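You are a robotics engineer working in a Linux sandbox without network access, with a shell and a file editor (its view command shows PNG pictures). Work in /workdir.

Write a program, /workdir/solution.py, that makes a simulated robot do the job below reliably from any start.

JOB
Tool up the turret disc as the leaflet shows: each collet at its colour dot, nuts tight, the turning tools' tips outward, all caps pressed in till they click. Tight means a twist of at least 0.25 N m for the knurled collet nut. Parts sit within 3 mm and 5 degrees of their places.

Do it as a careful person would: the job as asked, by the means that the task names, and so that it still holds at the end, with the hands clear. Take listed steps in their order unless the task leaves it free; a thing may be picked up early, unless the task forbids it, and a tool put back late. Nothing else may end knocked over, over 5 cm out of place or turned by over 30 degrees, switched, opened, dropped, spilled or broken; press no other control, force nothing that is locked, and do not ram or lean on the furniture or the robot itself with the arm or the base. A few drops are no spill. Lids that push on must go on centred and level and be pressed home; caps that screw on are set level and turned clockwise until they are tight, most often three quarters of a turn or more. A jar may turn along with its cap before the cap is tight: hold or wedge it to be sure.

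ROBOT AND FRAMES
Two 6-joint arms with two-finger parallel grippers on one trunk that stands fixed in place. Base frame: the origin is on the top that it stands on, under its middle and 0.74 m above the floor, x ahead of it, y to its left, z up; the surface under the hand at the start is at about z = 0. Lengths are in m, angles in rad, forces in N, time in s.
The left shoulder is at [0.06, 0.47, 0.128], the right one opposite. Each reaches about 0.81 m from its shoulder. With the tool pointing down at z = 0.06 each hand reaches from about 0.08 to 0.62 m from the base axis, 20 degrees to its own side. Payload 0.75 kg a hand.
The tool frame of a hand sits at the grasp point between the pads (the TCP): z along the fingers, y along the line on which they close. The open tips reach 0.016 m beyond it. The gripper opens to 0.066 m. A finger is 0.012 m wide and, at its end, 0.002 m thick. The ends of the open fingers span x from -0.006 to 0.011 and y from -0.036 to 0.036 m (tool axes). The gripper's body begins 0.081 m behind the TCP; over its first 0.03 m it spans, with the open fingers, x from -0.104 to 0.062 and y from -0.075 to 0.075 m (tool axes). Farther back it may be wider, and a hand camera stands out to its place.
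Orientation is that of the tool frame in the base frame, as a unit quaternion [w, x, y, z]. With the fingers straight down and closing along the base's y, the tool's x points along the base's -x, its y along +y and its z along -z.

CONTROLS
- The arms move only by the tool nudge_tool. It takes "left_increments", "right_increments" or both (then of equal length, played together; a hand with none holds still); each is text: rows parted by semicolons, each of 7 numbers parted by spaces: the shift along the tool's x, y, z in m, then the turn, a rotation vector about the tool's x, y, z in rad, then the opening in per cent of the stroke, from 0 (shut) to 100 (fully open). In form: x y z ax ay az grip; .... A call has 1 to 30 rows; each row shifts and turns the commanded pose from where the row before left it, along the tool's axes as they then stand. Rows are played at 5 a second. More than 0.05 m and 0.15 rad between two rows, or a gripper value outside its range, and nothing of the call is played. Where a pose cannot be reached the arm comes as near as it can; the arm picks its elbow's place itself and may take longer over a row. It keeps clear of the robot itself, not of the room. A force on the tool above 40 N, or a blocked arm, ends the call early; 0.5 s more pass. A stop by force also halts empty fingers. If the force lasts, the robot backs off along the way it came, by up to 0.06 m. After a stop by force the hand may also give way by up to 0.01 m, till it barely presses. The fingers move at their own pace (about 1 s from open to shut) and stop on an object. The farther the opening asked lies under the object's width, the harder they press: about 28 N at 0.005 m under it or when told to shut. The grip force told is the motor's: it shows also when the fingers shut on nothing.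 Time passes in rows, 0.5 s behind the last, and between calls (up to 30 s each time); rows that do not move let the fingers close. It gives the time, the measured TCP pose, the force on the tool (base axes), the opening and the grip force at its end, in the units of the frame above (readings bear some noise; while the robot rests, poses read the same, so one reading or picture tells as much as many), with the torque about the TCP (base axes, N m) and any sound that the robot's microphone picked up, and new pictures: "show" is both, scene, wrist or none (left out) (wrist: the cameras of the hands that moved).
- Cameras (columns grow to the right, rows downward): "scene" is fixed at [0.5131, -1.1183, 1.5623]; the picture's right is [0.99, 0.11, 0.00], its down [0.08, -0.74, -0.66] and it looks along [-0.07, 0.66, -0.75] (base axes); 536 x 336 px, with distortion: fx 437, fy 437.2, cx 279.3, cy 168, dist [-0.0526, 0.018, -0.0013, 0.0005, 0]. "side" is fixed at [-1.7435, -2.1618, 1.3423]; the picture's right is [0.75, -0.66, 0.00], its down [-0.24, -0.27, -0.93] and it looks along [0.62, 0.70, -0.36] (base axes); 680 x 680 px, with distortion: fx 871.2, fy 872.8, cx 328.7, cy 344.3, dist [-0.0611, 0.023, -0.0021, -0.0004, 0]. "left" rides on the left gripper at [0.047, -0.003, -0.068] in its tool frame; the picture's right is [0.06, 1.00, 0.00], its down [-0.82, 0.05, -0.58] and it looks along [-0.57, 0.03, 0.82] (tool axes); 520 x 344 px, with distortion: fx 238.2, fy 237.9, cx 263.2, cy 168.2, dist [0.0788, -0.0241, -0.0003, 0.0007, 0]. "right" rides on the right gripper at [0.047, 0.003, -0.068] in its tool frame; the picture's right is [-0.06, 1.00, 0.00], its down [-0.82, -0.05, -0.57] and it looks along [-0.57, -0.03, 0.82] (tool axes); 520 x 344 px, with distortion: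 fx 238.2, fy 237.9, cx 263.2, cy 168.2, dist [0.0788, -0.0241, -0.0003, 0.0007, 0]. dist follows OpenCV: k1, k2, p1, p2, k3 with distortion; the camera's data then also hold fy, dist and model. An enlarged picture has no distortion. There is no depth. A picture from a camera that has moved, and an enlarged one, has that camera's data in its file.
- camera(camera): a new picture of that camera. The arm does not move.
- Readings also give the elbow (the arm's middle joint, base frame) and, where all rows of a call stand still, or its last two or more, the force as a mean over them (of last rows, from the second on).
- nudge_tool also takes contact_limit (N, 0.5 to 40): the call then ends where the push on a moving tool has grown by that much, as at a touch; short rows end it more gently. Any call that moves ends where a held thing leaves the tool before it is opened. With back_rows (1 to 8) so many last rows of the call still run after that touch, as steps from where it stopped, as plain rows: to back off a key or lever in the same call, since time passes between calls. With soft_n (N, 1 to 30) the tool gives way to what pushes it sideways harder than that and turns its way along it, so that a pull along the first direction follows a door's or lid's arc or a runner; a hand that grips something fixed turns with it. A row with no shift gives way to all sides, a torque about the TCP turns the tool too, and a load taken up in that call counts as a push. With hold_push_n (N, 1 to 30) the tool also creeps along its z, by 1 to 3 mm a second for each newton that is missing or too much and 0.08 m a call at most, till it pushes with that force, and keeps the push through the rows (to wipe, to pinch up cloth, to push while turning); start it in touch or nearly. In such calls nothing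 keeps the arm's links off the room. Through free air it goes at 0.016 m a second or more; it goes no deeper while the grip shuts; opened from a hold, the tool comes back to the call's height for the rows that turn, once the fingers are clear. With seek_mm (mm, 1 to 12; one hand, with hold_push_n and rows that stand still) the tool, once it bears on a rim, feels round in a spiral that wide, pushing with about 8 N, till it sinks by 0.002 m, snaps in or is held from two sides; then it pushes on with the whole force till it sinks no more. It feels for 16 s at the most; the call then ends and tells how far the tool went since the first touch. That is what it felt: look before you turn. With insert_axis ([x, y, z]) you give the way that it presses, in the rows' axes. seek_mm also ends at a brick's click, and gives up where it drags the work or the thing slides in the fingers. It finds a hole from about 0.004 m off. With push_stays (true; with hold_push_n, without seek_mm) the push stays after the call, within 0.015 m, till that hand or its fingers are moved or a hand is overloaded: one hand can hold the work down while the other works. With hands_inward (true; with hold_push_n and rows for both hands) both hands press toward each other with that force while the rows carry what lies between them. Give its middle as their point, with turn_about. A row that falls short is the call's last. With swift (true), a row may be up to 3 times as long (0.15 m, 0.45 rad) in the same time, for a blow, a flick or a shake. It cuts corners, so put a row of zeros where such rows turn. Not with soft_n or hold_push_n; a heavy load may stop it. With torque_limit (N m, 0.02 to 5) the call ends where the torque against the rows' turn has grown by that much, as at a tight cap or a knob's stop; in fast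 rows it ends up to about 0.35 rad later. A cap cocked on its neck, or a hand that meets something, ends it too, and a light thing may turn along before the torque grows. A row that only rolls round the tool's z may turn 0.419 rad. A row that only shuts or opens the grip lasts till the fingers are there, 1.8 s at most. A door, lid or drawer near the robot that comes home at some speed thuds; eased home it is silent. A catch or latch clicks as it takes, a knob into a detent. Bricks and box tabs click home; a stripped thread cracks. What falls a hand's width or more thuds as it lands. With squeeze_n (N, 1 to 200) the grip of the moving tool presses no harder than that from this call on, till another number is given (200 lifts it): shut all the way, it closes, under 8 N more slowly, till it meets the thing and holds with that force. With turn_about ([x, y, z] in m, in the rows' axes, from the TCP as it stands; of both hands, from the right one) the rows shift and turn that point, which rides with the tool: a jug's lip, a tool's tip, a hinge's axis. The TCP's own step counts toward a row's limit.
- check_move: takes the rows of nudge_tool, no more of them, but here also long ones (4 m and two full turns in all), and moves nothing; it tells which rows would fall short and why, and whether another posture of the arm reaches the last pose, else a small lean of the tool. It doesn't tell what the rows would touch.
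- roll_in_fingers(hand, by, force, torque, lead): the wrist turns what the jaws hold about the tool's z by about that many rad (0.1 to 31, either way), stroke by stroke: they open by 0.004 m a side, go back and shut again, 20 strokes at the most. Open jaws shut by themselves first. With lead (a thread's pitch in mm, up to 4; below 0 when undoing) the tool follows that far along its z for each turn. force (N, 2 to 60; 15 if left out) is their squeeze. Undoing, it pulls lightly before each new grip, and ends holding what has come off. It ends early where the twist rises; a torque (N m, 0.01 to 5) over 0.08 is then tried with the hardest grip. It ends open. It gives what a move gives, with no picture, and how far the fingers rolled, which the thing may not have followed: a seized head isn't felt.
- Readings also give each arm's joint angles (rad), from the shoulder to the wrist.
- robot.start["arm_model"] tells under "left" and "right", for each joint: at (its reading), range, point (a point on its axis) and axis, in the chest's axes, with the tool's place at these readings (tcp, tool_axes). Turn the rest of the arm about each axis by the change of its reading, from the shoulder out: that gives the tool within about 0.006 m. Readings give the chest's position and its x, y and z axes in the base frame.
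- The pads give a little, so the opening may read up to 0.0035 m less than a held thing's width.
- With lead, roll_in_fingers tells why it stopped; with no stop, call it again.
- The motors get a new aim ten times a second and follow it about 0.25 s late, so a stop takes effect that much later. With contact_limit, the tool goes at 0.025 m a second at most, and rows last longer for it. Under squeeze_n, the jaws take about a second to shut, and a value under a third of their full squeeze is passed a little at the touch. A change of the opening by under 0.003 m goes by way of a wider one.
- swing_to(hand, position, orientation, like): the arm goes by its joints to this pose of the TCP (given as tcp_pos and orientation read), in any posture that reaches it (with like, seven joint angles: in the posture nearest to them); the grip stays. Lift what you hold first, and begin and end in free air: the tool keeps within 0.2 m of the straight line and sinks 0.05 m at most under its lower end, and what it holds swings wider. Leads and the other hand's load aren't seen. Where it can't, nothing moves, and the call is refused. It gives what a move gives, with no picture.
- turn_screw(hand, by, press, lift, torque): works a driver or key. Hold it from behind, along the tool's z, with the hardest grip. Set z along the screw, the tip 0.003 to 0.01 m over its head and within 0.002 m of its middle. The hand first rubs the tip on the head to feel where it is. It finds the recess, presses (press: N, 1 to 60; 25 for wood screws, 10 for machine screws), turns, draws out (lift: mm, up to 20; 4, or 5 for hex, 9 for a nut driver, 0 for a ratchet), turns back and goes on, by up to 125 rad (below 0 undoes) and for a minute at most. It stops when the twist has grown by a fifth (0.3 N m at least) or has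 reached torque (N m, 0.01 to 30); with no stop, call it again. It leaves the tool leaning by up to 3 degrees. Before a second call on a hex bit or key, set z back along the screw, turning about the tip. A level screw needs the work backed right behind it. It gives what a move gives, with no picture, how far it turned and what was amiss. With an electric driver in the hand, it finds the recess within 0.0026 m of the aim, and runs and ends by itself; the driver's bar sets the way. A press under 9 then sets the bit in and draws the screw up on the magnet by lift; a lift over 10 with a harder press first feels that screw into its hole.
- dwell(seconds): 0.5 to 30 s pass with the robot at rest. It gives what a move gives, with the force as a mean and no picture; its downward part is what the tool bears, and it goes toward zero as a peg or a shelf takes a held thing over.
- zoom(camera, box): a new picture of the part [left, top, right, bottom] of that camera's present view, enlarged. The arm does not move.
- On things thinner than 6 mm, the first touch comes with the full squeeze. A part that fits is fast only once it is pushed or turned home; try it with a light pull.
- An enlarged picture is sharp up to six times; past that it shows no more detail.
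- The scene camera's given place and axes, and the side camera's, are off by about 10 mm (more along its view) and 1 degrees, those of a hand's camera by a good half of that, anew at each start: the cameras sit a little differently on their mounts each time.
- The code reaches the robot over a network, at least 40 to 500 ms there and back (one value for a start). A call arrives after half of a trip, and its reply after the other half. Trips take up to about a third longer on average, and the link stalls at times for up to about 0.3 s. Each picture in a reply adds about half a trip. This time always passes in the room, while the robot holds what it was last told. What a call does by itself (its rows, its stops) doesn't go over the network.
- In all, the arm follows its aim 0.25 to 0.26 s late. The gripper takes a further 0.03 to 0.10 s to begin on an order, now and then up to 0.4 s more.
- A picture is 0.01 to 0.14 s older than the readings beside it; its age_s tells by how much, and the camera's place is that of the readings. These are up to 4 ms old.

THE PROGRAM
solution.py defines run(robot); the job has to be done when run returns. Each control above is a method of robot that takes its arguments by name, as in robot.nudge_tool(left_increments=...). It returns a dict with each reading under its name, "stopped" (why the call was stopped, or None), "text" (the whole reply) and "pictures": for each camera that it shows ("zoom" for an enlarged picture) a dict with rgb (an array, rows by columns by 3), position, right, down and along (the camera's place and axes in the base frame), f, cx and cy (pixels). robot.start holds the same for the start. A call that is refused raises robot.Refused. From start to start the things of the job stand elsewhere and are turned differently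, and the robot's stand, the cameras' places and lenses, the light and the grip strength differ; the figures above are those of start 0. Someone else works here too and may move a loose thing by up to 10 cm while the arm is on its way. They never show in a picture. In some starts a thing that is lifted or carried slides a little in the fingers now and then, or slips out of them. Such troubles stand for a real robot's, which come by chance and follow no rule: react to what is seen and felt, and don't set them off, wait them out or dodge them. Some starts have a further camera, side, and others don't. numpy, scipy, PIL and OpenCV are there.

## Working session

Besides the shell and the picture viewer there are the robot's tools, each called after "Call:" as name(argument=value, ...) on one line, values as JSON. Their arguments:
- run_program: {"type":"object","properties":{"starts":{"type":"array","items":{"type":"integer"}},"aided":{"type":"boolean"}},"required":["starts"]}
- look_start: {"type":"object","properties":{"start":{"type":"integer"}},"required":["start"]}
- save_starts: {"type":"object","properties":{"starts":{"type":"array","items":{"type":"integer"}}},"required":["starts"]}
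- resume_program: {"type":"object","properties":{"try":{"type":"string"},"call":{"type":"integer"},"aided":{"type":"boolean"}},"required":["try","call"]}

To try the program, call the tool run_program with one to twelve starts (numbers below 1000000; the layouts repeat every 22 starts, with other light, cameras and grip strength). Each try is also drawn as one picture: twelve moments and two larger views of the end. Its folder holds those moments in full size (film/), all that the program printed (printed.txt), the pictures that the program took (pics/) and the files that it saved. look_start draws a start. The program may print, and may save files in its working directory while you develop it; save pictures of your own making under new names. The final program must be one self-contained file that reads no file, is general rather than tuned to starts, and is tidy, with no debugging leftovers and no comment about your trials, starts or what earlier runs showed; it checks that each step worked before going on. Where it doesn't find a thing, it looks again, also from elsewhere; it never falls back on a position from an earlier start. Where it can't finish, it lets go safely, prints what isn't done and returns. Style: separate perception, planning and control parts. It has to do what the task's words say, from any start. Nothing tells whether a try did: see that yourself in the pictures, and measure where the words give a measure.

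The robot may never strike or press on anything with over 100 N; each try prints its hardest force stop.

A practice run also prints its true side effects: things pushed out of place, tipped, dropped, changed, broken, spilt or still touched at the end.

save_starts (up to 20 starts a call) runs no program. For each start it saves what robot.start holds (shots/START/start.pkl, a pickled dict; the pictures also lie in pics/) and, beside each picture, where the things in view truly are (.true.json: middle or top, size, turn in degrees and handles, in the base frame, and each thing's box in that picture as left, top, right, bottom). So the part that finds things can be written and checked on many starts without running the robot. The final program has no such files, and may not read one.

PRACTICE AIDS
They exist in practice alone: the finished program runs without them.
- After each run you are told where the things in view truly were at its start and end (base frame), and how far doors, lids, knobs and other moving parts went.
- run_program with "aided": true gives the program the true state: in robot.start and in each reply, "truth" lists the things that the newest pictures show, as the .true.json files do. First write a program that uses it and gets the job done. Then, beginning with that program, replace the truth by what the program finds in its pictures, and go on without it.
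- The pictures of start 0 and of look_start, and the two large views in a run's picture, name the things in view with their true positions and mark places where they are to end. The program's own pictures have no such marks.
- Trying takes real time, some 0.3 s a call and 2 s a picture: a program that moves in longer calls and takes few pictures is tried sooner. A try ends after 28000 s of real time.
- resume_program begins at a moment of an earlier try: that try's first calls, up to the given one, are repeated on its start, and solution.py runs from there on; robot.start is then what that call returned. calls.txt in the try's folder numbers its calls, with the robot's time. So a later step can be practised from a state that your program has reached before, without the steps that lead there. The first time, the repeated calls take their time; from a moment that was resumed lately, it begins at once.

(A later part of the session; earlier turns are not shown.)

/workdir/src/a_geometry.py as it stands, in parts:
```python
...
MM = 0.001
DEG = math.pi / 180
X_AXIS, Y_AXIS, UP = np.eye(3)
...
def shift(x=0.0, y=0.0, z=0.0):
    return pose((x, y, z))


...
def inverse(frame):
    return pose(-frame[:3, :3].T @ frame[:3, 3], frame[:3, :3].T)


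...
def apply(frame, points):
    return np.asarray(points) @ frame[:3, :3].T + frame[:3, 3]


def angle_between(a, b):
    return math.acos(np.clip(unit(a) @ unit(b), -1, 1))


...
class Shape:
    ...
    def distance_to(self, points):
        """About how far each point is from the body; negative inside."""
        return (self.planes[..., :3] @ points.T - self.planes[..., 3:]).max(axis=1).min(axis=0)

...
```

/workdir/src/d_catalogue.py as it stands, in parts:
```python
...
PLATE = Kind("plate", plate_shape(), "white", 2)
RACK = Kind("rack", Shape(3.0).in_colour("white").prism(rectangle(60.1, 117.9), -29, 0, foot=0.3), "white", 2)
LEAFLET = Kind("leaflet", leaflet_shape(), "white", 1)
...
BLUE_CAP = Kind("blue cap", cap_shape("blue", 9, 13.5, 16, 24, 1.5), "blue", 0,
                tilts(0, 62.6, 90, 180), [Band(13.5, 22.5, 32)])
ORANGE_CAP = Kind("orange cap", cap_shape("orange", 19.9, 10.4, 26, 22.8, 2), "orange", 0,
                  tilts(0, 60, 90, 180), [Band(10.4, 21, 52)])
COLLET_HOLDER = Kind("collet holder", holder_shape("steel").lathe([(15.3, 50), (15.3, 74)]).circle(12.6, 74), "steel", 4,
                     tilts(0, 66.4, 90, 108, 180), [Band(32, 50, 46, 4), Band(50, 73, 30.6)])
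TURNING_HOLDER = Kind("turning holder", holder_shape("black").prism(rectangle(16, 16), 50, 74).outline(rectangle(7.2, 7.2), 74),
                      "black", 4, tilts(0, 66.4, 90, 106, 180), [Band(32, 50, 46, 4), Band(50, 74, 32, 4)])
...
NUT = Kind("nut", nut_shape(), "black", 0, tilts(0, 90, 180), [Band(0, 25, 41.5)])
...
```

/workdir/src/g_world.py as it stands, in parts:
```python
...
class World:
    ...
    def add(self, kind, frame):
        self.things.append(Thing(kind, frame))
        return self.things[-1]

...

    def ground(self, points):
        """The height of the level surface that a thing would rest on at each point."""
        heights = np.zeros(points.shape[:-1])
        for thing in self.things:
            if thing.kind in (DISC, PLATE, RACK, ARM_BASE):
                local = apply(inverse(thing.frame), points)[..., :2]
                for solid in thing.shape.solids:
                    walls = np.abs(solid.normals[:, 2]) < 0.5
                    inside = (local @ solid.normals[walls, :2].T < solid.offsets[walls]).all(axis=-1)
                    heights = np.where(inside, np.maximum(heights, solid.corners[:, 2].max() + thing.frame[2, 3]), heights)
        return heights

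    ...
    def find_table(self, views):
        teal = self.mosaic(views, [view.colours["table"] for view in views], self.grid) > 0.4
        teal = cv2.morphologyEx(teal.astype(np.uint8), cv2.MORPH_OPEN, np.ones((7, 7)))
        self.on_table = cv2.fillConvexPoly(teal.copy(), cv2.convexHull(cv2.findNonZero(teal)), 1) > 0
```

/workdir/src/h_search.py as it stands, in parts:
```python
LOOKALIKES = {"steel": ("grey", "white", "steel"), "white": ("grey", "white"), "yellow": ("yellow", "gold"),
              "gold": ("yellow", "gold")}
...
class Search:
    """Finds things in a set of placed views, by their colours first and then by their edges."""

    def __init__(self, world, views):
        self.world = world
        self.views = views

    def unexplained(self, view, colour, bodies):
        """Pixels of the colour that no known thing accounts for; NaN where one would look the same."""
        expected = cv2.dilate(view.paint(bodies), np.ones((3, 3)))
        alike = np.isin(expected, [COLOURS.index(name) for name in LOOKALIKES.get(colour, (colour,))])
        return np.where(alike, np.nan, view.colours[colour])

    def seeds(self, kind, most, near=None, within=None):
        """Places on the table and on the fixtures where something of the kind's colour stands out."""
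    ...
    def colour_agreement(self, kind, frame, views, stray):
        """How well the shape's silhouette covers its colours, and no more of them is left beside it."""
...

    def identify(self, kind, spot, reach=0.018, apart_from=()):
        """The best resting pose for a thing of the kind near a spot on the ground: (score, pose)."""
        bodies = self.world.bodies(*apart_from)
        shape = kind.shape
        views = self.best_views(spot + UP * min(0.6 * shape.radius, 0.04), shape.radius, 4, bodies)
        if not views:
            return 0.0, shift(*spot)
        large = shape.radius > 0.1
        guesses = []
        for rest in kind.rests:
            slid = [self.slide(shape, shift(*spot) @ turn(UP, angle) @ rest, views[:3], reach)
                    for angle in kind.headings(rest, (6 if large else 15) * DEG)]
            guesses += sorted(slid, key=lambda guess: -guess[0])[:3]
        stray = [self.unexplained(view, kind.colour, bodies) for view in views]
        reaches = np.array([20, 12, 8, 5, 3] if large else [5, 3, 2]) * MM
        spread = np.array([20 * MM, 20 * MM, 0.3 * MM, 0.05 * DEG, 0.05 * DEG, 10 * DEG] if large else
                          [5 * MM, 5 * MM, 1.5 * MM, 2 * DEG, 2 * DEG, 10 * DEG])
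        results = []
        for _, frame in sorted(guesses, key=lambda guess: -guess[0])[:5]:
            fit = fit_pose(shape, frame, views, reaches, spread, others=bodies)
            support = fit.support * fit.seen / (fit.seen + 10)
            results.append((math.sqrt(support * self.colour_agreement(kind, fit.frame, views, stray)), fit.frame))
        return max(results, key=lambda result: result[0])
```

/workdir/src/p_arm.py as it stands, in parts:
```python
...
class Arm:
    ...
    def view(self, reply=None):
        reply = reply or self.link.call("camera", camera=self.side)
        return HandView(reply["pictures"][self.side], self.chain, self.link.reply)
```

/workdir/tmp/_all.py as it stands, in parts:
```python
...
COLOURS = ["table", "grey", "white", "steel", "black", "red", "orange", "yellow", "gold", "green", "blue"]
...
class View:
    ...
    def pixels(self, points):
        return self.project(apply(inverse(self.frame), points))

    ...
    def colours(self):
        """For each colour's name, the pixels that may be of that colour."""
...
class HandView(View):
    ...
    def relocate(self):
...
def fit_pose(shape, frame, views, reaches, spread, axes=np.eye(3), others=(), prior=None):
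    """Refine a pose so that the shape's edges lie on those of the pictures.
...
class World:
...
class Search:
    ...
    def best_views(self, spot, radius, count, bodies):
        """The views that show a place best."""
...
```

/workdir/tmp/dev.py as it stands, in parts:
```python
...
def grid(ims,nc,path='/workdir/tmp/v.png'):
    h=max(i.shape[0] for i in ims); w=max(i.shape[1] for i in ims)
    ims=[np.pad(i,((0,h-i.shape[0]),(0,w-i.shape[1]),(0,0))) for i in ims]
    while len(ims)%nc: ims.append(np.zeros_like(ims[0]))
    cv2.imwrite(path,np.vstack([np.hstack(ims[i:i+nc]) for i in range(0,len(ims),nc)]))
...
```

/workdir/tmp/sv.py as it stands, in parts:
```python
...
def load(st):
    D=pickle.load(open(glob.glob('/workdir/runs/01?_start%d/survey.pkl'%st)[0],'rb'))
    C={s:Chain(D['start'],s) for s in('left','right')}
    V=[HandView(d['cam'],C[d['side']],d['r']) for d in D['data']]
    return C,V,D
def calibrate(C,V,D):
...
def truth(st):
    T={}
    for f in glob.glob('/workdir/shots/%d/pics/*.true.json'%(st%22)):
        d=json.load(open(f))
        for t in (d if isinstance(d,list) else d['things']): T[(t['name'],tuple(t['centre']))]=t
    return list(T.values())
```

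```bash
cd /workdir && cat tmp/dev.py tmp/sv.py tmp/t8.py tmp/mo.py tmp/mk.sh; ls tmp runs start0/pics; cat start0/pics/000_scene.true.json 2>/dev/null | head -c 1500
```

```text
import glob,os,sys,pickle,json,time
_src=''.join(open(f).read()+'\n\n' for f in sorted(glob.glob('/workdir/src/*.py')) if os.path.basename(f)<os.environ.get('UPTO','z'))
open('/workdir/tmp/_all.py','w').write(_src)
exec(compile(_src,'/workdir/tmp/_all.py','exec'))
np.set_printoptions(precision=3,suppress=True,linewidth=170)
def draw(view,items,scale=2,box=None):
    im=cv2.resize(view.rgb[:,:,::-1],None,fx=scale,fy=scale,interpolation=cv2.INTER_CUBIC)
    cols=[(0,0,255),(0,255,255),(255,0,255),(0,255,0)]
    for k,(shape,T) in enumerate(items):
        _,px,_,_=outline_in(view,shape,T)
        for u,v in (px+0.5)*scale-0.5: cv2.circle(im,(int(round(u)),int(round(v))),0 if scale<2 else 1,cols[k%4],-1)
    return im
def grid(ims,nc,path='/workdir/tmp/v.png'):
    h=max(i.shape[0] for i in ims); w=max(i.shape[1] for i in ims)
    ims=[np.pad(i,((0,h-i.shape[0]),(0,w-i.shape[1]),(0,0))) for i in ims]
    while len(ims)%nc: ims.append(np.zeros_like(ims[0]))
    cv2.imwrite(path,np.vstack([np.hstack(ims[i:i+nc]) for i in range(0,len(ims),nc)]))
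def loadpic(path):
    path=path.replace('.png','').replace('.json','')
    c=json.load(open(path+'.json')); c['rgb']=cv2.imread(path+'.png')[:,:,::-1].copy(); return c
from scipy.spatial import cKDTree
def refine_params(fn,par,obs,reaches,free=None,prior=None,names=None,others=None):
    """obs: list of dict(v,T); joint GN over shape parameters, each view's pose free"""
    par=np.array(par,float); free=list(range(len(par))) if free is None else free
    for reach in reaches:
        S=fn(par); Sd=[fn(par+1e-3*np.eye(len(par))[i]) for i in free]
        A=np.eye(len(free))*0.5; b=np.zeros(len(free)); keep=[]; res=[]
        for o in obs:
            v,T=o['v'],o['T']; P,N,F,w,w0=match_edges(v,S,T,reach*o.get('k',1),o.get('others',()))
            if len(P)<10: continue
            f=lambda T,P:((v.project(apply(T,P))-F)*N).sum(1)
            r=f(T,P); J=np.column_stack([(f(T@twist(e*1e-5),P)-r)/1e-5 for e in np.eye(6)])
            eye=inverse(T)[:3,3]; K=[]
            for s in Sd:
                Q=s.seen_from(eye)[0]; d,i=cKDTree(Q).query(P); K.append(np.where(d<1e-5,(f(T,Q[i])-r)/1e-3,0))
            K=np.column_stack(K); ww=w/(1+(r/(0.3*reach*o.get('k',1)))**2)**2
            H=J.T@(J*ww[:,None])+np.diag(o.get('damp',[1e3]*3+[1e1]*3)); Hi=np.linalg.inv(H); C=J.T@(K*ww[:,None]); g=J.T@(ww*r)
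            A+=K.T@(K*ww[:,None])-C.T@Hi@C; b+=K.T@(ww*r)-C.T@Hi@g; keep.append((o,Hi,C,g)); res.append(np.sqrt((ww*r*r).sum()/ww.sum()))
        dp=-np.linalg.solve(A,b); par[free]+=dp
        for o,Hi,C,g in keep: o['T']=o['T']@twist(-Hi@(g+C@dp))
    print(' '.join('%s=%.2f'%(n,p) for n,p in zip(names or range(len(par)),par)),'rms %.2f'%np.mean(res))
    return par

def fit_model(fn,par,W,obs,reaches,names,fixed=(),show=True,free_pose=range(6)):
    """shape parameters + one world pose, each view with a small correction of its own"""
    par=np.array(par,float); free=[i for i,n in enumerate(names) if n not in fixed]; fp=list(free_pose)
    for o in obs: o['c']=np.zeros(6)
    S=fn(*par)
    for rep in range(2):
        A=np.eye(3)*1e-2; b=np.zeros(3)
        for o in obs:
            v=o['v']; T=inverse(v.frame)@W; P,px,N,w=outline_in(v,S,T); z=apply(T,P)[:,2].mean()
            sh,sc=v.best_shift(px,N,w,(0.012 if rep==0 else 0.004)*v.focal[0]/z); M=v.frame[:3,:2]; A+=M@M.T; b+=M@(sh*z/v.focal)
        W=shift(*np.linalg.solve(A,b))@W
    for reach in reaches:
        S=fn(*par); Sd=[fn(*(par+1e-3*np.eye(len(par))[i])) for i in free]; n=len(free)+len(fp)
        A=np.diag([30. if reach>4 else 0.5]*len(free)+list(np.array([1e4]*3+[1e3 if reach>4 else 1e2]*3)[fp])); b=np.zeros(n); keep=[]; res=[]
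        for o in obs:
            v=o['v']; T=inverse(v.frame)@W@twist(o['c']); P,N,F,w,w0=match_edges(v,S,T,reach)
            if len(P)<10: continue
            f=lambda T,P:((v.project(apply(T,P))-F)*N).sum(1)
            r=f(T,P); J=np.column_stack([(f(T@twist(e*1e-5),P)-r)/1e-5 for e in np.eye(6)])
            eye=inverse(T)[:3,3]; K=[]
            for s in Sd:
                Q=s.seen_from(eye)[0]; d,i=cKDTree(Q).query(P); K.append(np.where(d<1e-5,(f(T,Q[i])-r)/1e-3,0))
            K=np.column_stack(K+[J[:,fp]]); ww=w/(1+(r/(0.4*reach))**2)**2
            L=np.diag(10/np.array([0.6*MM]*3+[0.1*DEG]*3)**2)
            H=J.T@(J*ww[:,None])+L; Hi=np.linalg.inv(H); C=J.T@(K*ww[:,None]); g=J.T@(ww*r)+L@o['c']
            A+=K.T@(K*ww[:,None])-C.T@Hi@C; b+=K.T@(ww*r)-C.T@Hi@g; keep.append((o,Hi,C,g)); res.append(np.sqrt((ww*r*r).sum()/ww.sum()))
        dp=-np.linalg.solve(A,b); par[free]+=dp[:len(free)]; t=np.zeros(6); t[fp]=dp[len(free):]; W=W@twist(t)
        for o,Hi,C,g in keep: o['c']+=-Hi@(g+C@dp)
    print(fn.__name__,' '.join('%s=%.2f'%(n,p) for n,p in zip(names,par)),'| rms %.2f'%np.mean(res),'at',W[:3,3]*1000,'tilt %.1f'%(angle_between(W[:3,2],UP)/DEG),'yaw %.1f'%(heading(W)/DEG))
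    S=fn(*par)
    return par,W,[draw(o['v'],[(S,inverse(o['v'].frame)@W@twist(o['c']))],1) for o in obs]
exec(open('/workdir/tmp/dev.py').read())
def load(st):
    D=pickle.load(open(glob.glob('/workdir/runs/01?_start%d/survey.pkl'%st)[0],'rb'))
    C={s:Chain(D['start'],s) for s in('left','right')}
    V=[HandView(d['cam'],C[d['side']],d['r']) for d in D['data']]
    return C,V,D
def calibrate(C,V,D):
    W=World(C.values()); cal=Calibration(list(C.values()))
    for s,c in C.items():
        VV=[v for v in V if v.chain is c]
        c.camera_gains=TABLE_COLOUR/np.median(np.vstack([v.table_colour() for v in VV]),axis=0).astype(np.float32)
        d=[d for d in D['data'] if d['side']==s][0]
        v=HandView(dict(d['cam'],rgb=np.median([x.rgb for x in VV],0)),c,d['r']); v.blocked[:]=False
        f=fit_pose(finger_shape(round(v.gap/MM,1)),v.frame@inverse(c.true_mount()),[v],np.array([8,6,4,3,2,1,.6,.6])*MM,[6*MM]*3+[.5*DEG]*3)
        if f.support<0.6: print('fingers',f.support)
        cal.add(v,None,f); c.calibrated=True
    cal.solve(); disc=None; used=set()
    for v in V: v.relocate()
    for i,v in enumerate(V):
        f=find_disc_in(v)
        if f: disc=disc or W.add(DISC,f.frame); cal.add(v,disc,f); used.add(i)
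    cal.solve()
    for v in V: v.relocate()
    for i,v in enumerate(V):
        if i in used: continue
        f=fit_pose(DISC.shape,disc.frame,[v],[0.012,0.008,0.006,0.004,0.002],[0.01]*3+[0.03]*3)
        if f.support>0.42 and f.seen>100: cal.add(v,disc,f); used.add(i)
    cal.solve()
    for v in V: v.relocate()
    return W,cal
def truth(st):
    T={}
    for f in glob.glob('/workdir/shots/%d/pics/*.true.json'%(st%22)):
        d=json.load(open(f))
        for t in (d if isinstance(d,list) else d['things']): T[(t['name'],tuple(t['centre']))]=t
    return list(T.values())
exec(open('/workdir/tmp/sv.py').read())
for st in map(int,sys.argv[1:]):
    t=time.time(); C,V,D=load(st); W,cal=calibrate(C,V,D); W.find_table(V); S=Search(W,V)
    miss=[np.linalg.norm(cal.misfit(s,np.r_[s[0].chain.errors,s[1].frame[:3,3],heading(s[1].frame)] if s[1] else s[0].chain.errors)) for s in cal.sightings]
    print(st,'cal %.1fs'%(time.time()-t),np.round(miss,1))
    for kind,n in((LEAFLET,1),(PLATE,1),(RACK,1),(ORANGE_CAP,1),(BLUE_CAP,3),(NUT,3),(TURNING_HOLDER,2),(COLLET_HOLDER,3)):
        t=time.time(); sp=S.seeds(kind,n+5); t1=time.time()-t
        R=sorted([S.identify(kind,p,0.08 if kind is LEAFLET else 0.04 if kind.shape.radius>0.1 else 0.018) for p in sp],key=lambda r:-r[0])
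        print('  ',kind.name,'%.1f %.1fs'%(t1,time.time()-t),' '.join('%.2f(%d,%d t%d)'%(s,*(apply(f,kind.shape.middle)[:2]*1000),angle_between(f[:3,2],UP)/DEG) for s,f in R))
        for s,f in R[:n]: W.add(kind,f)
    print([(t['name'][:9],t['centre'][:2],t['tilt']) for t in truth(st) if 'holder' in t['name'] or 'nut' in t['name']])
import cv2,numpy as np,glob,sys,os
# usage: mo.py [rundir] ncols names...
a=sys.argv[1:]
d=a.pop(0) if os.path.isdir(a[0]) else sorted(glob.glob('runs/*'))[-1]
nc=int(a.pop(0)); I=[]
W=int(os.environ.get('W',520)); H=int(W*2/3)
for n in a:
    for f in (sorted(glob.glob(d+'/'+n+'.png')) or sorted(glob.glob(d+'/pics/'+n+'.png'))):
        im=cv2.imread(f); s=min(W/im.shape[1],H/im.shape[0]); im=cv2.resize(im,None,fx=s,fy=s,interpolation=cv2.INTER_AREA if s<1 else cv2.INTER_CUBIC)
        c=np.zeros((H,W,3),np.uint8); c[:im.shape[0],:im.shape[1]]=im[:H,:W]
        cv2.putText(c,os.path.basename(f)[:-4],(3,14),0,0.5,(0,255,255),1); I.append(c)
while len(I)%nc: I.append(np.zeros((H,W,3),np.uint8))
cv2.imwrite('tmp/v.png',np.vstack([np.hstack(I[i:i+nc]) for i in range(0,len(I),nc)]))
#!/bin/bash
# usage: mk.sh [extra.py]  -> solution.py = src/*.py (+ extra)
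cd /workdir; python - "$@" <<'P'
import glob,sys
parts=[open(f).read().strip('\n') for f in sorted(glob.glob('src/*.py'))+sys.argv[1:]]
open('solution.py','w').write('\n\n\n'.join(parts)+'\n')
P
python -m py_compile solution.py && wc -l solution.py
runs:
002_start0
003_start0
004_start0
005_start0
006_start0
007_start0
008_start0
009_start0
009_start22
009_start44
010_start44
011_start44
012_start110
012_start111
012_start112
012_start113
012_start114
012_start115
012_start116
012_start117
012_start118
012_start119
013_start120
013_start121
013_start122
013_start123
013_start124
013_start125
013_start126
013_start127
013_start128
013_start129
014_start0
014_start1
015_start130
015_start131
015_start132
015_start133

start0/pics:
000_left.json
000_left.png
000_right.json
000_right.png
000_scene.json
000_scene.png
000_side.json
000_side.png

tmp:
_all.py
allv.pkl
allv2.pkl
base.py
cal0.pkl
cal44.py
dev.py
discfit.py
discfit2.py
e1.py
e2.py
err44.pkl
hand.pkl
kin.py
lay.py
lib.py
m0.png
m1.png
mk.sh
mo.py
mont.py
old_best_shift.py
parts.pkl
pfit.py
rect.py
sv.py
t1.py
t2.py
t3.py
t4.py
t5.py
t6.py
t7.py
t8.py
t9.py
v.png
x.py
```

View /workdir/start0/pics/000_scene.png

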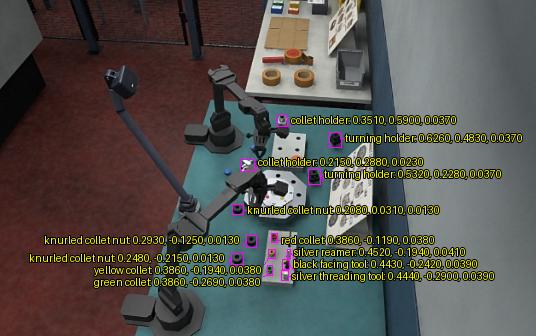

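```bash
cd /workdir && ls runs/015_start130 runs/015_start130/pics | head -50; W=400 python tmp/mo.py runs/015_start132 4 '*' >/dev/null; ls runs/015_start132/pics | wc -l; python tmp/t8.py 130 132
```

```text
runs/015_start130:
calls.txt
film
film.png
pics
printed.txt
solution.py
survey.pkl

runs/015_start130/pics:
000_left.json
000_left.png
000_right.json
000_right.png
000_scene.json
000_scene.png
000_side.json
000_side.png
002_left.json
002_left.png
004_left.json
004_left.png
005_left.json
005_left.png
007_left.json
007_left.png
008_left.json
008_left.png
010_left.json
010_left.png
011_left.json
011_left.png
013_left.json
013_left.png
014_left.json
014_left.png
015_left.json
015_left.png
017_right.json
017_right.png
018_right.json
018_right.png
020_right.json
020_right.png
021_right.json
021_right.png
022_right.json
022_right.png
024_right.json
024_right.png
58
130 cal 1.7s [1.4 1.5 1.3 0.7 1.3 1.3 0.5 0.6 1.6 0.8 1.4 1.1 1.3 0.7 1.9 1.2 0.9 0.9 1.4 1.5 2.7 0.9 0.8]
   leaflet 0.3 2.5s 0.65(605,80 t0) 0.63(605,80 t0) 0.49(605,115 t0) 0.39(334,297 t0) 0.33(605,219 t0) 0.20(367,403 t0)
   plate 0.3 2.4s 0.63(345,381 t0) 0.45(344,355 t0) 0.31(324,-174 t0) 0.29(291,-48 t0) 0.28(369,-194 t0) 0.27(387,441 t0)
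   rack 0.3 2.1s 0.66(345,-174 t0) 0.56(347,-182 t0) 0.49(317,-64 t0) 0.29(415,-215 t0) 0.15(437,-46 t0) 0.09(219,-171 t0)
   orange cap 0.3 2.0s 0.64(383,297 t0) 0.61(383,296 t1) 0.61(383,296 t1) 0.61(383,296 t1) 0.61(383,296 t1) 0.59(383,297 t1)
   blue cap 0.3 2.5s 0.68(133,363 t0) 0.67(133,363 t0) 0.67(133,364 t1) 0.67(148,289 t0) 0.66(148,289 t0) 0.65(37,304 t1) 0.65(37,304 t1) 0.63(37,304 t1)
   nut 0.3 2.4s 0.75(118,-1 t1) 0.70(151,-136 t0) 0.69(151,-136 t0) 0.42(200,746 t90) 0.42(200,740 t89) 0.38(414,557 t91) 0.34(34,11 t0) 0.31(-7,-31 t0)
   turning holder 0.3 2.2s 0.64(408,554 t0) 0.53(220,741 t105) 0.40(19,17 t0) 0.36(28,18 t89) 0.33(22,-36 t105) 0.00(5,0 t0) 0.00(-11,4 t180)
   collet holder 0.3 3.3s 0.62(271,581 t0) 0.39(142,-427 t108) 0.38(101,531 t91) 0.34(144,455 t65) 0.32(137,513 t90) 0.32(40,-381 t108) 0.31(111,-402 t179) 0.31(85,-383 t89)
[]
132 cal 1.7s [1.7 2.1 0.8 1.2 1.1 0.7 0.8 2.2 0.8 2.2 0.5 1.  1.2 1.2 1.9 1.9 1.4 1.5 1.3 1.3 1.  2.3 1.8]
   leaflet 0.2 2.3s 0.70(713,94 t0) 0.68(713,93 t0) 0.66(712,94 t0) 0.44(708,-7 t0) 0.38(400,335 t0) 0.28(400,473 t0)
   plate 0.3 2.1s 0.72(407,397 t0) 0.50(408,315 t0) 0.44(407,478 t0) 0.30(442,-196 t0) 0.28(442,-217 t0) 0.27(447,456 t0)
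   rack 0.3 2.0s 0.67(427,-192 t0) 0.46(427,-220 t0) 0.44(426,-69 t0) 0.20(370,56 t0) 0.19(369,-165 t0) 0.11(215,274 t0)
   orange cap 0.2 2.1s 0.61(450,315 t1) 0.61(449,315 t0) 0.61(449,315 t0) 0.61(449,315 t0) 0.60(449,315 t0) 0.52(449,314 t2)
   blue cap 0.3 2.4s 0.65(231,410 t1) 0.64(131,237 t0) 0.64(269,312 t63) 0.64(131,238 t0) 0.63(231,410 t0) 0.63(231,410 t1) 0.62(231,410 t0) 0.47(269,315 t1)
   nut 0.3 2.0s 0.67(215,30 t0) 0.66(300,-124 t0) 0.61(255,-215 t1) 0.61(215,30 t0) 0.39(548,228 t89) 0.35(0,-31 t0) 0.21(-13,-34 t89) 0.00(-4,5 t0)
   turning holder 0.3 2.3s 0.60(538,229 t0) 0.54(631,483 t1) 0.48(19,0 t0) 0.38(18,2 t0) 0.34(12,-40 t90) 0.25(-38,-4 t67) 0.00(5,0 t0)
   collet holder 0.3 3.2s 0.60(354,589 t0) 0.54(221,286 t90) 0.39(145,-427 t89) 0.35(156,457 t90) 0.34(140,513 t107) 0.34(144,507 t107) 0.33(86,525 t0) 0.30(76,-385 t107)
[('collet ho', [0.351, 0.59], 0), ('collet ho', [0.215, 0.288], 90), ('collet ho', [0.226, 0.214], 0), ('turning h', [0.626, 0.483], 0), ('turning h', [0.532, 0.228], 0), ('knurled c', [0.208, 0.031], 0), ('knurled c', [0.293, -0.125], 0), ('knurled c', [0.248, -0.215], 0)]
```

```bash
cd /workdir && W=400 python tmp/mo.py runs/015_start132 4 '00[1-9]_left' '01*_left' '01[6-9]_right' '02[0-5]_right'
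```

```text
(no output)
```

View /workdir/tmp/v.png

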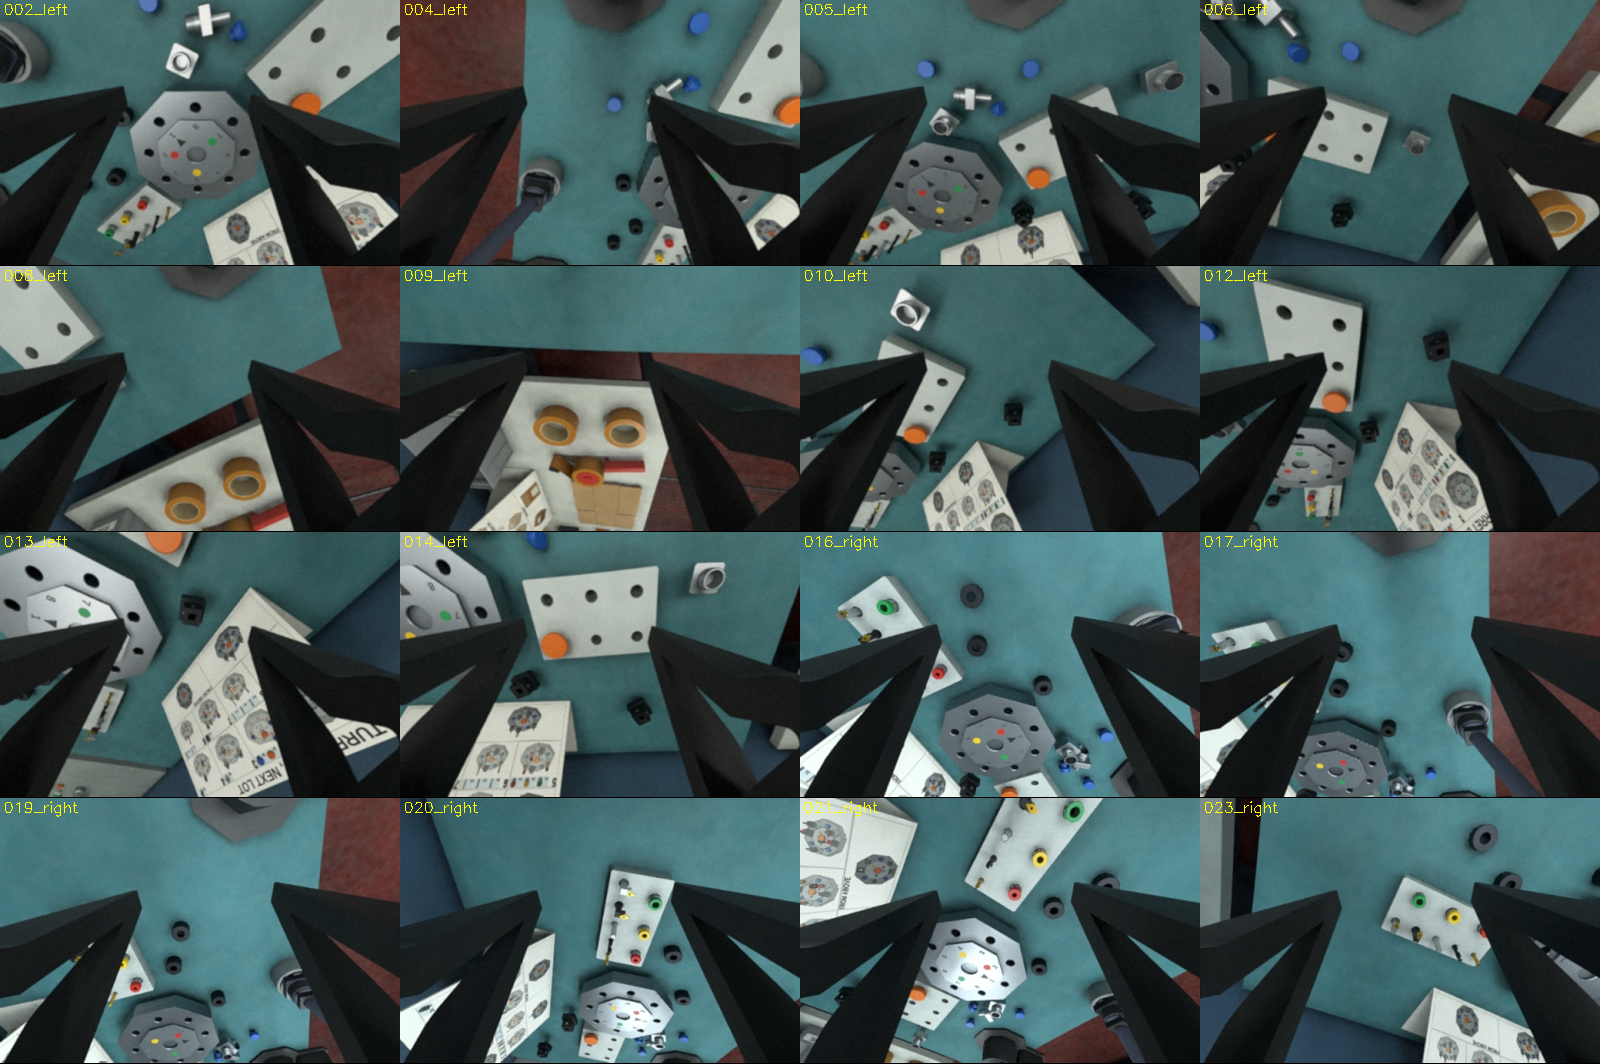

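```bash
cd /workdir && python - <<'P'
import re
s=open('src/h_search.py').read()
s=s.replace('''        alike = np.isin(expected, [COLOURS.index(name) for name in LOOKALIKES.get(colour, (colour,))])
        return''','''        alike = np.isin(expected, [COLOURS.index(name) for name in LOOKALIKES.get(colour, (colour,))])
        if colour == "steel":
            alike |= (expected == COLOURS.index("black")) & ~view.colours["white"]
        return''')
s=s.replace('''    def identify(self, kind, spot, reach=0.018, apart_from=()):
        """The best resting pose for a thing of the kind near a spot on the ground: (score, pose)."""
        bodies = self.world.bodies(*apart_from)
        shape = kind.shape
''','''    def identify(self, kind, spot):
        """The best resting pose for a thing of the kind near a spot on the ground: (score, pose)."""
        bodies = self.world.bodies()
        shape = kind.shape
        reach = max(0.018, 0.3 * shape.radius)
''')
s=s.replace('''        results = []
        for _, frame in sorted(guesses, key=lambda guess: -guess[0])[:5]:
            fit = fit_pose(shape, frame, views, reaches, spread, others=bodies)
            support = fit.support * fit.seen / (fit.seen + 10)
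            results.append((math.sqrt(support * self.colour_agreement(kind, fit.frame, views, stray)), fit.frame))
        return max(results, key=lambda result: result[0])
''','''        results = [(0.0, shift(*spot))]
        for _, frame in sorted(guesses, key=lambda guess: -guess[0])[:5]:
            fit = fit_pose(shape, frame, views, reaches, spread, others=bodies)
            if self.world.has_room(shape, fit.frame):
                support = fit.support * fit.seen / (fit.seen + 10)
                results.append((math.sqrt(support * self.colour_agreement(kind, fit.frame, views, stray)), fit.frame))
        return max(results, key=lambda result: result[0])

    def find(self, kinds, near=None, within=None):
        """Add to the world those of the listed things that are plainly seen.

        Returns them, and the (score, kind, pose) of doubtful sightings of the others.
        """
        wanted, found, tried = list(kinds), [], []
        for _ in range(4):
            for kind in dict.fromkeys(wanted):
                for spot in self.seeds(kind, wanted.count(kind) + 3, near, within):
                    if not any(k is kind and np.linalg.norm(spot - s) < 0.012 for k, s, _, _ in tried):
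                        tried.append((kind, spot, *self.identify(kind, spot)))
            before = len(found)
            for kind, _, score, frame in sorted(tried, key=lambda entry: -entry[2]):
                if score > self.PLAIN and kind in wanted and self.world.has_room(kind.shape, frame):
                    found.append(self.world.add(kind, frame))
                    found[-1].score = score
                    wanted.remove(kind)
            if not wanted or len(found) == before:
                break
            tried = [entry for entry in tried
                     if all(np.linalg.norm(entry[1] - thing.middle) > 0.1 for thing in found[before:])]
        doubtful = [(score, kind, frame) for kind, _, score, frame in tried if kind in wanted and score > 0.25]
        return found, sorted(doubtful, key=lambda entry: -entry[0])
''')
s=s.replace('''    """Finds things in a set of placed views, by their colours first and then by their edges."""
''','''    """Finds things in a set of placed views, by their colours first and then by their edges."""

    PLAIN = 0.5
''')
open('src/h_search.py','w').write(s)
s=open('src/g_world.py').read()
s=s.replace('''    def ground(self, points):''','''    def has_room(self, shape, frame):
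        """Whether a shape could be at this pose without lying inside a known thing."""
        core = apply(frame, shape.middle + 0.75 * (np.vstack([shape.corners, shape.middle]) - shape.middle))
        return all(other.distance_to(apply(inverse(place), core)).min() > -2 * MM for other, place in self.bodies())

    def ground(self, points):''')
open('src/g_world.py','w').write(s)
P
cat > tmp/t8.py <<'P'
exec(open('/workdir/tmp/sv.py').read())
LOOSE=[ORANGE_CAP]+[BLUE_CAP]*3+[NUT]*3+[TURNING_HOLDER]*2+[COLLET_HOLDER]*3
for st in map(int,sys.argv[1:]):
    t=time.time(); C,V,D=load(st); W,cal=calibrate(C,V,D); W.find_table(V); S=Search(W,V)
    F=[];Dd=[]
    for ks in([LEAFLET],[PLATE],[RACK],LOOSE):
        f,d=S.find(ks); F+=f; Dd+=d
    tr=[t for t in truth(st) if 'holder' in t['name'] or 'nut' in t['name']]
    out=[]
    for th in F:
        m=th.middle; tilt=angle_between(th.frame[:3,2],UP)/DEG
        c=[x for x in tr if th.kind.name in x['name'] and np.linalg.norm(np.array(x['centre'][:2])-m[:2])<0.016]
        if c and abs(c[0]['tilt']-tilt)<4 and th.score>0.56: tr.remove(c[0]); continue
        if c: tr.remove(c[0])
        if not c and tilt<3 and th.score>0.56 and th.kind not in(NUT,TURNING_HOLDER,COLLET_HOLDER): continue
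        out.append('%s %.2f(%d,%d t%d%s)'%(th.kind.name,th.score,*(m[:2]*1000),tilt,'/%d'%c[0]['tilt'] if c else ' ?'))
    print(st,'%.0fs'%(time.time()-t),len(F),'; '.join(out),'| MISSED',[(t['name'][:9],t['centre'],t['tilt']) for t in tr],'| doubt',['%s %.2f(%d,%d)'%(k.name,s,*f[:2,3]*1000) for s,k,f in Dd[:3]],flush=True)
    pickle.dump(dict(errors={s:c.errors for s,c in C.items()},things=[(t.kind.name,t.frame) for t in W.things]),open('/workdir/tmp/world%d.pkl'%st,'wb'))
P
export OMP_NUM_THREADS=1 OPENBLAS_NUM_THREADS=1; (python tmp/t8.py $(seq 110 121) > tmp/o1.txt 2>&1 &) ; sleep 2; python tmp/t8.py $(seq 122 133) > tmp/o2.txt 2>&1; sleep 5; cat tmp/o1.txt tmp/o2.txt
```

```text
110 15s 15 blue cap 0.65(268,311 t64 ?) | MISSED [] | doubt []
111 14s 14  | MISSED [('knurled c', [0.037, -0.201, 0.013], 0)] | doubt []
112 14s 14 rack 0.51(463,-174 t0 ?); turning holder 0.51(240,437 t90/90) | MISSED [] | doubt ['blue cap 0.49(228,226)', 'blue cap 0.47(226,223)']
113 14s 15  | MISSED [] | doubt []
114 17s 13 nut 0.55(232,-221 t0/0); collet holder 0.54(207,580 t1/0) | MISSED [('turning h', [0.424, 0.543, 0.037], 0)] | doubt ['blue cap 0.50(187,306)', 'blue cap 0.50(187,306)', 'turning holder 0.49(418,546)']
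115 15s 15 turning holder 0.54(305,382 t0/0) | MISSED [] | doubt []
116 16s 14 collet holder 0.62(598,277 t178/0); turning holder 0.56(245,440 t0/0) | MISSED [('knurled c', [0.071, -0.307, 0.013], 0)] | doubt ['nut 0.25(465,14)']
117 17s 14  | MISSED [('turning h', [0.139, 0.404, 0.048], 5)] | doubt ['turning holder 0.31(593,805)', 'turning holder 0.29(546,805)']
fingers 0.33331177036590104
118 16s 13 blue cap 0.71(335,334 t62 ?) | MISSED [('turning h', [0.244, 0.447, 0.023], 90)] | doubt ['blue cap 0.47(249,343)', 'blue cap 0.47(249,343)', 'blue cap 0.46(249,343)']
119 14s 15  | MISSED [] | doubt []
120 15s 15  | MISSED [] | doubt []
121 16s 15  | MISSED [] | doubt []
122 16s 15 blue cap 0.50(254,505 t0 ?) | MISSED [] | doubt []
fingers 0.1846547447026471
123 14s 13 collet holder 0.56(291,208 t1/8) | MISSED [('turning h', [0.349, 0.51, 0.037], 0), ('knurled c', [0.039, -0.302, 0.013], 0)] | doubt ['turning holder 0.49(341,508)', 'nut 0.36(356,506)']
124 13s 15 collet holder 0.56(335,583 t178/0); turning holder 0.51(569,563 t0/0) | MISSED [] | doubt []
fingers 0.34632307181581923
125 15s 14 collet holder 0.64(147,294 t90 ?); turning holder 0.55(264,443 t0/0) | MISSED [('collet ho', [0.615, 0.359, 0.037], 0), ('turning h', [0.147, 0.293, 0.023], 90)] | doubt ['turning holder 0.48(85,459)', 'turning holder 0.44(84,462)']
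126 16s 15 turning holder 0.55(220,333 t0/0) | MISSED [] | doubt []
127 15s 15 collet holder 0.59(356,677 t88 ?); turning holder 0.54(322,610 t104 ?); nut 0.54(216,-288 t1/0); collet holder 0.53(575,425 t0/0); collet holder 0.53(560,511 t90/90) | MISSED [('collet ho', [0.336, 0.626, 0.037], 0), ('turning h', [0.142, 0.503, 0.045], 2)] | doubt []
128 17s 14 turning holder 0.55(545,196 t0/0) | MISSED [] | doubt ['blue cap 0.32(212,433)', 'blue cap 0.32(212,433)', 'blue cap 0.32(213,433)']
129 15s 15 collet holder 0.55(213,699 t90/90); blue cap 0.52(151,277 t0 ?) | MISSED [] | doubt []
130 16s 14 nut 0.75(118,-1 t1 ?); nut 0.69(151,-136 t0 ?); collet holder 0.68(452,116 t0 ?); collet holder 0.64(428,197 t0 ?); turning holder 0.64(408,554 t0 ?); collet holder 0.62(271,581 t0 ?); turning holder 0.53(220,741 t105 ?) | MISSED [] | doubt []
fingers 0.147806039963634
131 15s 14 nut 0.69(206,-107 t0 ?); collet holder 0.64(277,222 t0 ?); nut 0.62(236,-203 t0 ?); collet holder 0.62(156,226 t0 ?); turning holder 0.60(518,134 t1 ?); collet holder 0.57(334,519 t179 ?); blue cap 0.54(114,323 t0 ?); turning holder 0.54(592,372 t0 ?) | MISSED [] | doubt []
132 16s 15 blue cap 0.64(269,312 t63 ?); turning holder 0.54(631,483 t1/0); collet holder 0.54(221,286 t90/90) | MISSED [] | doubt []
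133 18s 15  | MISSED [] | doubt []
```

```bash
cd /workdir && cat > tmp/t10.py <<'P'
exec(open('/workdir/tmp/sv.py').read())
ims=[]
for st,p in((125,(0.147,0.293,0.02)),(114,(0.424,0.543,0.03)),(114,(0.187,0.306,0.01)),(112,(0.228,0.226,0.01)),(128,(0.212,0.433,0.01)),(118,(0.245,0.40,0.02)),(127,(0.335,0.64,0.02))):
    C,V,D=load(st); E=pickle.load(open('tmp/world%d.pkl'%st,'rb'))
    for s,c in C.items(): c.errors=E['errors'][s]; c.calibrated=True
    for v in V: v.relocate()
    S=Search(World(C.values()),V); B=S.best_views(np.array(p),0.04,5,[])
    for k in range(5):
        if k>=len(B): ims.append(np.zeros((200,200,3),np.uint8)); continue
        v=B[k]; u=v.pixels(np.array(p)); ims.append(cv2.resize(cv2.getRectSubPix(v.rgb[:,:,::-1].copy(),(100,100),tuple(map(float,u))),(200,200),interpolation=cv2.INTER_CUBIC))
grid([ims[i*5+k] for k in range(5) for i in range(7)],7)
P
python tmp/t10.py
```

```text
(no output)
```

View /workdir/tmp/v.png

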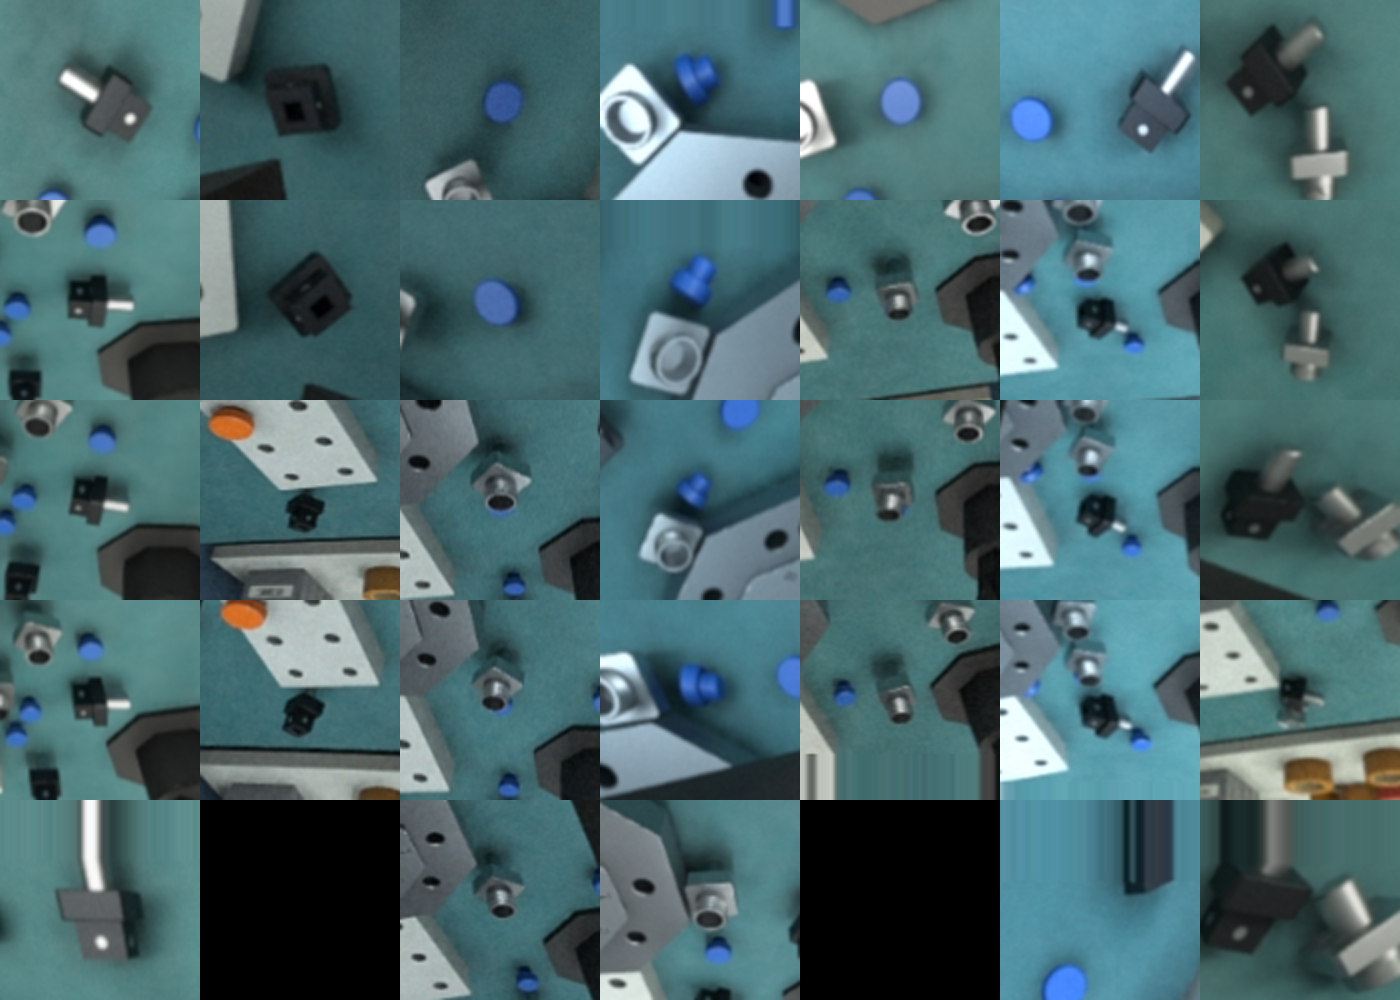

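```bash
cd /workdir && for d in runs/00[2-6]_start0; do echo $d $(ls $d/pics/*.png | xargs -n1 basename | tr '\n' ' '); done
```

```text
runs/002_start0 000_left.png 000_right.png 000_scene.png 000_side.png 001_zoom.png 002_zoom.png 003_right.png 004_zoom.png 005_zoom.png 006_zoom.png 007_zoom.png
runs/003_start0 000_left.png 000_right.png 000_scene.png 000_side.png 002_right.png 003_right.png 006_zoom.png
runs/004_start0 000_left.png 000_right.png 000_scene.png 000_side.png 002_left.png 003_left.png 005_left.png
runs/005_start0 000_left.png 000_right.png 000_scene.png 000_side.png 005_zoom.png 006_zoom.png 007_zoom.png 008_zoom.png 009_zoom.png 010_zoom.png 012_zoom.png 013_left.png 014_zoom.png 016_zoom.png
runs/006_start0 000_left.png 000_right.png 000_scene.png 000_side.png 002_side.png 003_zoom.png 004_side.png 005_zoom.png 008_left.png 009_zoom.png 011_left.png 012_zoom.png 013_left.png 014_zoom.png 018_left.png 019_zoom.png 021_left.png 022_zoom.png 025_left.png 026_zoom.png 030_right.png 031_zoom.png 032_right.png 033_zoom.png 035_right.png 036_zoom.png
```

```bash
cd /workdir && W=520 python tmp/mo.py runs/005_start0 3 '00[5-9]_zoom' '010_zoom' '012_zoom' '014_zoom' '016_zoom'; python -c "
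import cv2; im=cv2.imread('/workdir/tmp/v.png'); cv2.imwrite('/workdir/tmp/v.png',cv2.rotate(im,cv2.ROTATE_180))"
```

```text
(no output)
```

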